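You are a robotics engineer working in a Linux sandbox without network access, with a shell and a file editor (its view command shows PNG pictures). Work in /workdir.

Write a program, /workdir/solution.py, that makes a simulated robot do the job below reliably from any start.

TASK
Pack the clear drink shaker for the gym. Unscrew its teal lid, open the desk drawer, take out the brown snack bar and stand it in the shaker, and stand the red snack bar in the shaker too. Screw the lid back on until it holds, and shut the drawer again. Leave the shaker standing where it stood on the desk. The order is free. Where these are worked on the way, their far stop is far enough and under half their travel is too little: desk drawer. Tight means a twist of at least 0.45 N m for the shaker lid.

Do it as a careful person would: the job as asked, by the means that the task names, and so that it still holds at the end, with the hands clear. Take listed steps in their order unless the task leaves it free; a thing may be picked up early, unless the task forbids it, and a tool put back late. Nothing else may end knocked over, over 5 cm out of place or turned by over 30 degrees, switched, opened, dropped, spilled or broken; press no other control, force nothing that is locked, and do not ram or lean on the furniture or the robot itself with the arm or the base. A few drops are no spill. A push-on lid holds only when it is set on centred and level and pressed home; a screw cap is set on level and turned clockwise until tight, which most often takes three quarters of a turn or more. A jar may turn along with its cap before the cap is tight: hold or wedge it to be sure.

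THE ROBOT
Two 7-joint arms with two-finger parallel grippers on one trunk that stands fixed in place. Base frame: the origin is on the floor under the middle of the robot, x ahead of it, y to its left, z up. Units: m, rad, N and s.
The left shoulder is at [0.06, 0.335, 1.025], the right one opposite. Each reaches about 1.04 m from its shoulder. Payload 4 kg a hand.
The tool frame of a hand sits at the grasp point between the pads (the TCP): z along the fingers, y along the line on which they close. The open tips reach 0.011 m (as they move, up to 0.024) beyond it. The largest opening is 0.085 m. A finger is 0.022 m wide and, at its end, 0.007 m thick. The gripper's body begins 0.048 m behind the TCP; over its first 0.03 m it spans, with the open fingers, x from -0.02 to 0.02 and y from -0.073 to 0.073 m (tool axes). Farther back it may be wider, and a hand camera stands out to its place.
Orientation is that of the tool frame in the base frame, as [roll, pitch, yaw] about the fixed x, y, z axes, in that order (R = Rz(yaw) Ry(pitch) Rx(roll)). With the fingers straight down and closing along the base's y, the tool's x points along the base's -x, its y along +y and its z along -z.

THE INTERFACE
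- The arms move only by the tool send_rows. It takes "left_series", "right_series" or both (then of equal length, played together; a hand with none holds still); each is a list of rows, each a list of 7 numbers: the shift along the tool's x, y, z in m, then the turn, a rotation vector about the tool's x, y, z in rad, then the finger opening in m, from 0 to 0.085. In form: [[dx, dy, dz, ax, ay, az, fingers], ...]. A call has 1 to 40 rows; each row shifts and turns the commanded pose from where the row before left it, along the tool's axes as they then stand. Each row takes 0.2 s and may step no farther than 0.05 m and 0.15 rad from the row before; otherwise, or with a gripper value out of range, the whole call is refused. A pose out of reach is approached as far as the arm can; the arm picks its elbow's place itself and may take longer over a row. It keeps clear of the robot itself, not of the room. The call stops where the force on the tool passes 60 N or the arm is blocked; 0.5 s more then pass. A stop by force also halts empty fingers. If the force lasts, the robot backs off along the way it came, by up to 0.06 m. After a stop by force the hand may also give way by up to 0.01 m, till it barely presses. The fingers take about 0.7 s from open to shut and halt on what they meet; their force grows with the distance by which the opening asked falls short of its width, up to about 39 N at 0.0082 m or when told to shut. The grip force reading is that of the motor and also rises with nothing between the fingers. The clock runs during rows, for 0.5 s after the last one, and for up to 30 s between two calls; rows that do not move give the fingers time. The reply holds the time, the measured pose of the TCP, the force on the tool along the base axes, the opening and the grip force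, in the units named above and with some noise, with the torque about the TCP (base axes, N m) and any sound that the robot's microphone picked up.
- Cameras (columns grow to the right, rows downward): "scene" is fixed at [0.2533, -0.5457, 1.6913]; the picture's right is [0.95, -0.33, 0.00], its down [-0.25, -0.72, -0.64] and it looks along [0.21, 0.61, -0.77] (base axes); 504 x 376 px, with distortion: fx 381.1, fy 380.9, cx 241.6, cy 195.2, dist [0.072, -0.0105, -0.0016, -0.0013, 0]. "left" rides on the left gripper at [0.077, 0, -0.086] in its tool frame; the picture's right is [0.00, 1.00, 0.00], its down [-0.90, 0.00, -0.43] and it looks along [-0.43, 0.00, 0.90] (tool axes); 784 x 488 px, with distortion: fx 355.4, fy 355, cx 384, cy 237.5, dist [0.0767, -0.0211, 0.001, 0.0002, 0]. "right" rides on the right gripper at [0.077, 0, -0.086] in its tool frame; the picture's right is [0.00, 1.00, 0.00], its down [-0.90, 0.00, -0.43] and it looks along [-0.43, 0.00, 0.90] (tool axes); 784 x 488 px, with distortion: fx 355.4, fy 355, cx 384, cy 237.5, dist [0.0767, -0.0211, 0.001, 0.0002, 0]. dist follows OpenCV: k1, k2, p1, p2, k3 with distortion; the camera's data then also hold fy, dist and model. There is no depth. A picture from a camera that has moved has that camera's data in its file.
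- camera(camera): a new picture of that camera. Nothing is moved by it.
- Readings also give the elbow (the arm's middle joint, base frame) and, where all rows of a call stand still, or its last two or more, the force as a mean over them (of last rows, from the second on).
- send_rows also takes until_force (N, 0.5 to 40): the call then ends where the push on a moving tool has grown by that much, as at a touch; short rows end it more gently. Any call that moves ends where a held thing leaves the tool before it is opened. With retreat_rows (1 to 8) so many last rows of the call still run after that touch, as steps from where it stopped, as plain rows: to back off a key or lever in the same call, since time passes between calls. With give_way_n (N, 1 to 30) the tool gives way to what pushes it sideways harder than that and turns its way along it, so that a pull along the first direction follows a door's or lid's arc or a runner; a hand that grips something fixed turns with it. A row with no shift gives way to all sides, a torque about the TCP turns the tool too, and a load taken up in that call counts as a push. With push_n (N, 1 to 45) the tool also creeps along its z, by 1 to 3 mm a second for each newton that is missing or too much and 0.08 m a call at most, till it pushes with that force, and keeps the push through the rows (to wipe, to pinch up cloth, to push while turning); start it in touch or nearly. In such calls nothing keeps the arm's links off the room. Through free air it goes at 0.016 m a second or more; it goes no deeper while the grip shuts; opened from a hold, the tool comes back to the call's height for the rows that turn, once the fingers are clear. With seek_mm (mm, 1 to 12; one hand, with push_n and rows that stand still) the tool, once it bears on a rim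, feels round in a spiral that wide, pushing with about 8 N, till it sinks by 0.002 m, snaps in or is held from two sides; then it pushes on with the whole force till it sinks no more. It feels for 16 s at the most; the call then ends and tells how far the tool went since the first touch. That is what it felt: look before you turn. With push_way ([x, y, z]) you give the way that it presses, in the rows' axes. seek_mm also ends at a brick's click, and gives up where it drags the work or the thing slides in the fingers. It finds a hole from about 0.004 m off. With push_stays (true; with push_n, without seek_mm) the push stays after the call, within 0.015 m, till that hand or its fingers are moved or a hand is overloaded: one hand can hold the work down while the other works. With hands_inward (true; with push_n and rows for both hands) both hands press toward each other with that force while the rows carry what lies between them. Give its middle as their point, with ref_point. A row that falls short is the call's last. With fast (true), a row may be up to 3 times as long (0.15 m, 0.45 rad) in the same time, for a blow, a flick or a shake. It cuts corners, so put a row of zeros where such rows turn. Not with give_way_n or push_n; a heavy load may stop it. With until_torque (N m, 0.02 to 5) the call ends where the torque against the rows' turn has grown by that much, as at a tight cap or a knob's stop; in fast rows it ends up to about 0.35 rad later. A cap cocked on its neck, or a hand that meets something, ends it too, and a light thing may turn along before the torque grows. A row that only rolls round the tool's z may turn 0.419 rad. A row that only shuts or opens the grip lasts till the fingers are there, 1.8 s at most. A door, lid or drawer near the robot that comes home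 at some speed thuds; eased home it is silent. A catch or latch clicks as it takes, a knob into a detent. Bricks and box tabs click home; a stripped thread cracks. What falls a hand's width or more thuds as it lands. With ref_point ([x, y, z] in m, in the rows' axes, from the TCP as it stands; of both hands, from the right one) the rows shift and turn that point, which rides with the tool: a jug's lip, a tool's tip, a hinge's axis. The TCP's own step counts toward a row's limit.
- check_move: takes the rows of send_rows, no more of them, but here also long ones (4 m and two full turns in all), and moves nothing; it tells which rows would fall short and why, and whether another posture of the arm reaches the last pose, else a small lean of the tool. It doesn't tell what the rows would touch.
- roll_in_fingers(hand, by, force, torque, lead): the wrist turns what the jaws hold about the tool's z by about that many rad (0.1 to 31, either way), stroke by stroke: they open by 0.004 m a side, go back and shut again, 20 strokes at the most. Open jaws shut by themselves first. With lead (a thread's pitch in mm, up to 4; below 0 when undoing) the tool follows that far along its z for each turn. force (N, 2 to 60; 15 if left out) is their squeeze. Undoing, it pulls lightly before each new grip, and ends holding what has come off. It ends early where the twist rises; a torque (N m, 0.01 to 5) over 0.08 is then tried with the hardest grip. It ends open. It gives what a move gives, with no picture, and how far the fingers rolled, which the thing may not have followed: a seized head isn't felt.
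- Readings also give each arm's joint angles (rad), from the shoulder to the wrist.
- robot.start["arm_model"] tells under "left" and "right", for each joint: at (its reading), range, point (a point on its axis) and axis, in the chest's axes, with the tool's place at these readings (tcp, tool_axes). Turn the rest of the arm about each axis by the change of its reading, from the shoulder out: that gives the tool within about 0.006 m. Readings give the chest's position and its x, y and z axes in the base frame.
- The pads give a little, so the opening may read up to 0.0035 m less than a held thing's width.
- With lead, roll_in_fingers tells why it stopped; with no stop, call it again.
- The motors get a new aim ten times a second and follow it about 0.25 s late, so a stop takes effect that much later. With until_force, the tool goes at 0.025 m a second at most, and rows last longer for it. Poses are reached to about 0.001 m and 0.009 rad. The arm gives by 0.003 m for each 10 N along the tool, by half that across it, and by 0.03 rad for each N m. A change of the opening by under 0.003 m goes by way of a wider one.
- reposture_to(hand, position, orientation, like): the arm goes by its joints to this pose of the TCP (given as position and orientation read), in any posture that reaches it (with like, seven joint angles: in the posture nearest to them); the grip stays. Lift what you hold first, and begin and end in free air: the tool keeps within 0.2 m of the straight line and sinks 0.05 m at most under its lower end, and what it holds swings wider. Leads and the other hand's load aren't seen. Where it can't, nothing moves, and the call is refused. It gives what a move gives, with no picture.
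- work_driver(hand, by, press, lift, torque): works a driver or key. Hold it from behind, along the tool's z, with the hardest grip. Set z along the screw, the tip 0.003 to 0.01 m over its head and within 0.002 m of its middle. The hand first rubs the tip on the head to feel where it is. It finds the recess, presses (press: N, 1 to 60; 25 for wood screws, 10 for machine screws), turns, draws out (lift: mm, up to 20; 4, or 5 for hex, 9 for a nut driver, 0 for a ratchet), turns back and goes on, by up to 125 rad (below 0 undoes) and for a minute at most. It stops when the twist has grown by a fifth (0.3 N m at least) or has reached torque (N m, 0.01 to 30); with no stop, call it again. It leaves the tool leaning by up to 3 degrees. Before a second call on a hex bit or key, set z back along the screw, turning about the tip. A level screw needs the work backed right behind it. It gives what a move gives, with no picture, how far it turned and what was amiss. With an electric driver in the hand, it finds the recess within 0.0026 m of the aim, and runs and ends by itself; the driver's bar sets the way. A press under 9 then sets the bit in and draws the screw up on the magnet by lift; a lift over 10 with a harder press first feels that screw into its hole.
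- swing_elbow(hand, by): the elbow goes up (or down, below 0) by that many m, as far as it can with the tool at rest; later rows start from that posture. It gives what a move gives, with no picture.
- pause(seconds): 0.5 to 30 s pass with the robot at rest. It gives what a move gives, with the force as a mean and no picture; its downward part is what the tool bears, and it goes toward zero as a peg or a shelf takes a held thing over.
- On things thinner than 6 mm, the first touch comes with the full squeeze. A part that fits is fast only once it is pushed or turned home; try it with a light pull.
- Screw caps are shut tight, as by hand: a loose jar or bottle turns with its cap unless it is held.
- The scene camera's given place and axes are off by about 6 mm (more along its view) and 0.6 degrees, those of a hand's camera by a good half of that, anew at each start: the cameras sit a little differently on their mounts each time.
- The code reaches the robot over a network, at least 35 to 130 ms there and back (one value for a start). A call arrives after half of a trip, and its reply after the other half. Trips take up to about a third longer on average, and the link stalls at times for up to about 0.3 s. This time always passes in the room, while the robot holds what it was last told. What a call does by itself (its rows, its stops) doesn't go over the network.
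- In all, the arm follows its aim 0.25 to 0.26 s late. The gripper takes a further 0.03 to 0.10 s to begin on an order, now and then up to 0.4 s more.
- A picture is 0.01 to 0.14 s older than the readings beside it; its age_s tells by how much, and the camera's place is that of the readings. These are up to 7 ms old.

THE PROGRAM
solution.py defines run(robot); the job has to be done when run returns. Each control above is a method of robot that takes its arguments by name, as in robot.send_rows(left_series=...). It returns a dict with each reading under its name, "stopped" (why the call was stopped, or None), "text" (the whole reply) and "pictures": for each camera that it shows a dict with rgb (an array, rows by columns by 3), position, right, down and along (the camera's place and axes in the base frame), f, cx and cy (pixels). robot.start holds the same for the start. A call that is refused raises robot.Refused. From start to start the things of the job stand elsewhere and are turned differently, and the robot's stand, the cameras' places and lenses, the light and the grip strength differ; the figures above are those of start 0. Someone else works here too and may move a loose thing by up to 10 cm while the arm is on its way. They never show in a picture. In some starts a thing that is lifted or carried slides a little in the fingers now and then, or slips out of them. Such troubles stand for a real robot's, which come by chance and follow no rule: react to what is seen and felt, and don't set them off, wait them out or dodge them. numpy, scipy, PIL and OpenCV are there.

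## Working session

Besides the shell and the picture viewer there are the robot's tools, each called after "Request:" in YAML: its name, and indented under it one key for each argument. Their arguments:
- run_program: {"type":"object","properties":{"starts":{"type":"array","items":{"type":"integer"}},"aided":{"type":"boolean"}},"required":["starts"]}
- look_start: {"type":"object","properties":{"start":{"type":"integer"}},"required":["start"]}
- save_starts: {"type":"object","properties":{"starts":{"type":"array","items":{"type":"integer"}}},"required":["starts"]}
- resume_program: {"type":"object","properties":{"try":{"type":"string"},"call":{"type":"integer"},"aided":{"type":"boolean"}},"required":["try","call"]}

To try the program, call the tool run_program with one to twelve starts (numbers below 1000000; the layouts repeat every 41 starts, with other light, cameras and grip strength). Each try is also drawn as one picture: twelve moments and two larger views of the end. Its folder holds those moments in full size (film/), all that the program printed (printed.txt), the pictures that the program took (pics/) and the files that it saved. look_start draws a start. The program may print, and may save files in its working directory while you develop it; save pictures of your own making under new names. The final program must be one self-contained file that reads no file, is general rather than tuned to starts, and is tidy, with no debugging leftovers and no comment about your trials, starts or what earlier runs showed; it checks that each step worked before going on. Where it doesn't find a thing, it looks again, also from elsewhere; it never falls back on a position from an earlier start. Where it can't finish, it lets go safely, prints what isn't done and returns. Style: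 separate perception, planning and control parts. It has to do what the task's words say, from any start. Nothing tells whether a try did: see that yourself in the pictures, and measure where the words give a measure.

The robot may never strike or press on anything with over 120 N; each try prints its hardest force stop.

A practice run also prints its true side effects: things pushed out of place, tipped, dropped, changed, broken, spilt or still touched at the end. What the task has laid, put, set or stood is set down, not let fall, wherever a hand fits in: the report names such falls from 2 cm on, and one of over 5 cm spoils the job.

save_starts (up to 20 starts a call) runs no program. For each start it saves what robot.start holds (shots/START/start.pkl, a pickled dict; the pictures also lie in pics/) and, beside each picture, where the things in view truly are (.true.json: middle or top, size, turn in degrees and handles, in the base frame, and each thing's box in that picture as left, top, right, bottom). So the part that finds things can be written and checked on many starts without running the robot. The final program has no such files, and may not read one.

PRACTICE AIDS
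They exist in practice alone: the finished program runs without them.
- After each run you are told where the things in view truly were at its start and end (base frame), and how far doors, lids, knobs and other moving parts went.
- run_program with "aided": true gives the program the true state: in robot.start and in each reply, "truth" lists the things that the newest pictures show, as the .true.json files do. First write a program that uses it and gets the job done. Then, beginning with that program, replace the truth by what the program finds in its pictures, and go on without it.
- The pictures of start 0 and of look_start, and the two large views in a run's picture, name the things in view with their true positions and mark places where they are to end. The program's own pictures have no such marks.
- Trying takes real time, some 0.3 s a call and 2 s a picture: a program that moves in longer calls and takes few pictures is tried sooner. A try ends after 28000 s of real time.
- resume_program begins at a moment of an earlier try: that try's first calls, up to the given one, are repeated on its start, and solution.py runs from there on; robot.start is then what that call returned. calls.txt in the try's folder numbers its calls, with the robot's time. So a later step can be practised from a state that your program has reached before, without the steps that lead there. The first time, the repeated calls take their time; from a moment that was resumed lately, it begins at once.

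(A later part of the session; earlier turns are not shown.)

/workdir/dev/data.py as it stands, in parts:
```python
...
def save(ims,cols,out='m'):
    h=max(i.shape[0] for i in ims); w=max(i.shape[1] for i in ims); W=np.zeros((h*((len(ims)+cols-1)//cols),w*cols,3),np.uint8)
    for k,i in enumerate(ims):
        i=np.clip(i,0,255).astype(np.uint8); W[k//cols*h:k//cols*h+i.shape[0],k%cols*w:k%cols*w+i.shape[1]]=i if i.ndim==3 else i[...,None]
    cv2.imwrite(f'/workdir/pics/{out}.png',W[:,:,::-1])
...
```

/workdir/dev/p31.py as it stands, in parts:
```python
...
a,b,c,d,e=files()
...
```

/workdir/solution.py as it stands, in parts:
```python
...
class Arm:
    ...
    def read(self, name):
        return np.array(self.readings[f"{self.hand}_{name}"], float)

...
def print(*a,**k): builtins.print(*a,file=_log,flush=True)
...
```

Request:
run_program:
  starts: [111,112,119,120,121,123,125,127]
  aided: true

```text
start 111: the program ran to its end; ended at 843 s after 413 calls; force stops 0; side effects: none; picture: runs/043_start111/film.png
truly, at the start (base frame, m): drink shaker middle [0.87, 0.133, 0.864], turned -12.0 degrees; desk drawer middle [0.845, 0.009, 0.661], slid to 0.0 (shut 0.0, open 0.3); snack bar middle [0.907, -0.17, 0.79], turned -23.0 degrees
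truly, at the end (base frame, m): drink shaker middle [0.874, 0.134, 0.864], turned -6.0 degrees; desk drawer middle [0.845, 0.009, 0.661], slid to 0.0 (shut 0.0, open 0.3); snack bar middle [0.875, 0.12, 0.845], turned 118.0 degrees; snack bar middle [0.871, 0.142, 0.845], turned -66.0 degrees
truly, parts that move: desk drawer slides from 0 (shut) to 300 (open) mm: 0 at the start, 0 to 300 on the way, 0 at the end; laptop lid turns from 0 (shut) to 125 (open) degrees: -0 at the start, -0 to -0 on the way, -0 at the end; desk lamp switch slides from 0 (shut) to 4 (open) mm: -0 at the start, -0 to -0 on the way, -0 at the end

start 112: the program ran to its end; ended at 904 s after 425 calls; force stops 0; side effects: none; picture: runs/043_start112/film.png
truly, at the start (base frame, m): drink shaker middle [0.86, 0.235, 0.864], turned -152.0 degrees; desk drawer middle [0.803, 0.25, 0.661], slid to 0.0 (shut 0.0, open 0.3); snack bar middle [0.856, 0.414, 0.79], turned 144.0 degrees
truly, at the end (base frame, m): drink shaker middle [0.861, 0.228, 0.864], turned -161.0 degrees; desk drawer middle [0.803, 0.25, 0.661], slid to 0.0 (shut 0.0, open 0.3); snack bar middle [0.864, 0.241, 0.845], turned -103.0 degrees; snack bar middle [0.859, 0.22, 0.845], turned -105.0 degrees
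truly, parts that move: desk drawer slides from 0 (shut) to 300 (open) mm: 0 at the start, 0 to 300 on the way, 0 at the end; laptop lid turns from 0 (shut) to 125 (open) degrees: -0 at the start, -0 to -0 on the way, -0 at the end

start 119: the program ran to its end; ended at 797 s after 389 calls; force stops 0; side effects: none; picture: runs/043_start119/film.png
truly, at the start (base frame, m): drink shaker middle [0.738, 0.185, 0.864], turned -31.0 degrees; desk drawer middle [0.732, 0.25, 0.661], slid to 0.0 (shut 0.0, open 0.3); snack bar middle [0.839, 0.268, 0.79], turned -45.0 degrees; shaker lid middle [0.738, 0.185, 0.941], turned -31.0 degrees
truly, at the end (base frame, m): drink shaker middle [0.733, 0.18, 0.864], turned -37.0 degrees; desk drawer middle [0.732, 0.25, 0.661], slid to 0.0 (shut 0.0, open 0.3); snack bar middle [0.745, 0.19, 0.846], turned -78.0 degrees; snack bar middle [0.735, 0.168, 0.844], turned 81.0 degrees
truly, parts that move: desk drawer slides from 0 (shut) to 300 (open) mm: 0 at the start, 0 to 300 on the way, 0 at the end; laptop lid turns from 0 (shut) to 125 (open) degrees: -0 at the start, -0 to -0 on the way, -0 at the end

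start 120: the program ran to its end; ended at 886 s after 445 calls; force stops 0; side effects: none; picture: runs/043_start120/film.png
truly, at the start (base frame, m): drink shaker middle [0.677, 0.218, 0.864], turned 153.0 degrees; desk drawer middle [0.745, 0.109, 0.661], slid to 0.0 (shut 0.0, open 0.3); snack bar middle [0.825, 0.13, 0.79], turned 53.0 degrees; shaker lid middle [0.677, 0.218, 0.941], turned 153.0 degrees
truly, at the end (base frame, m): drink shaker middle [0.677, 0.215, 0.864], turned 155.0 degrees; desk drawer middle [0.745, 0.109, 0.661], slid to 0.0 (shut 0.0, open 0.3); snack bar middle [0.682, 0.203, 0.843], turned 117.0 degrees; snack bar middle [0.674, 0.224, 0.843], turned -65.0 degrees; shaker lid middle [0.677, 0.215, 0.941], turned -138.0 degrees
truly, parts that move: desk drawer slides from 0 (shut) to 300 (open) mm: 0 at the start, 0 to 300 on the way, 0 at the end; desk lamp switch slides from 0 (shut) to 4 (open) mm: -0 at the start, -0 to -0 on the way, -0 at the end; laptop lid turns from 0 (shut) to 125 (open) degrees: -0 at the start, -0 to -0 on the way, -0 at the end

start 121: the program ran to its end; ended at 780 s after 390 calls; force stops 0; side effects: none; picture: runs/043_start121/film.png
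truly, at the start (base frame, m): drink shaker middle [0.895, 0.181, 0.864], turned -92.0 degrees; desk drawer middle [0.895, -0.041, 0.661], slid to 0.0 (shut 0.0, open 0.3); snack bar middle [0.91, -0.097, 0.79], turned 53.0 degrees
truly, at the end (base frame, m): drink shaker middle [0.902, 0.178, 0.864], turned -88.0 degrees; desk drawer middle [0.895, -0.041, 0.661], slid to 0.0 (shut 0.0, open 0.3); snack bar middle [0.91, 0.168, 0.844], turned 125.0 degrees; snack bar middle [0.897, 0.186, 0.844], turned -57.0 degrees
truly, parts that move: desk drawer slides from 0 (shut) to 300 (open) mm: 0 at the start, 0 to 300 on the way, 0 at the end; laptop lid turns from 0 (shut) to 125 (open) degrees: -0 at the start, -0 to -0 on the way, -0 at the end; desk lamp switch slides from 0 (shut) to 4 (open) mm: -0 at the start, -0 to -0 on the way, -0 at the end

start 123: the program ran to its end; ended at 876 s after 428 calls; force stops 0; side effects: none; picture: runs/043_start123/film.png
truly, at the start (base frame, m): drink shaker middle [0.837, 0.203, 0.864], turned 36.0 degrees; desk drawer middle [0.795, 0.059, 0.661], slid to 0.0 (shut 0.0, open 0.3); snack bar middle [0.667, 0.094, 0.79], turned 70.0 degrees
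truly, at the end (base frame, m): drink shaker middle [0.839, 0.2, 0.864], turned 37.0 degrees; desk drawer middle [0.795, 0.059, 0.661], slid to 0.0 (shut 0.0, open 0.3); snack bar middle [0.852, 0.193, 0.845], turned -73.0 degrees; snack bar middle [0.835, 0.208, 0.843], turned -48.0 degrees
truly, parts that move: desk drawer slides from 0 (shut) to 300 (open) mm: 0 at the start, 0 to 300 on the way, 0 at the end; laptop lid turns from 0 (shut) to 125 (open) degrees: -0 at the start, -0 to -0 on the way, -0 at the end; desk lamp switch slides from 0 (shut) to 4 (open) mm: -0 at the start, -0 to -0 on the way, -0 at the end

start 125: the program ran to its end; ended at 894 s after 426 calls; force stops 0; side effects: none; picture: runs/043_start125/film.png
truly, at the start (base frame, m): drink shaker middle [0.813, 0.327, 0.864], turned -10.0 degrees; desk drawer middle [0.845, 0.009, 0.661], slid to 0.0 (shut 0.0, open 0.3); snack bar middle [0.917, -0.014, 0.79], turned -68.0 degrees
truly, at the end (base frame, m): drink shaker middle [0.812, 0.325, 0.864], turned -5.0 degrees; desk drawer middle [0.845, 0.009, 0.661], slid to 0.0 (shut 0.0, open 0.3); snack bar middle [0.811, 0.336, 0.844], turned 93.0 degrees; snack bar middle [0.815, 0.314, 0.844], turned 100.0 degrees
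truly, parts that move: desk drawer slides from 0 (shut) to 300 (open) mm: 0 at the start, 0 to 300 on the way, 0 at the end; desk lamp switch slides from 0 (shut) to 4 (open) mm: -0 at the start, -0 to -0 on the way, -0 at the end; laptop lid turns from 0 (shut) to 125 (open) degrees: -0 at the start, -0 to -0 on the way, -0 at the end

start 127: the program ran to its end; ended at 832 s after 422 calls; force stops 0; side effects: none; picture: runs/043_start127/film.png
truly, at the start (base frame, m): drink shaker middle [0.74, 0.103, 0.864], turned -136.0 degrees; desk drawer middle [0.803, 0.179, 0.661], slid to 0.0 (shut 0.0, open 0.3); snack bar middle [0.716, 0.271, 0.79], turned 51.0 degrees
truly, at the end (base frame, m): drink shaker middle [0.738, 0.097, 0.864], turned -139.0 degrees; desk drawer middle [0.803, 0.179, 0.661], slid to 0.0 (shut 0.0, open 0.3); snack bar middle [0.739, 0.11, 0.843], turned -96.0 degrees; snack bar middle [0.737, 0.088, 0.843], turned 86.0 degrees
truly, parts that move: desk drawer slides from 0 (shut) to 300 (open) mm: 0 at the start, 0 to 300 on the way, 0 at the end; laptop lid turns from 0 (shut) to 125 (open) degrees: -0 at the start, -0 to -0 on the way, -0 at the end
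```

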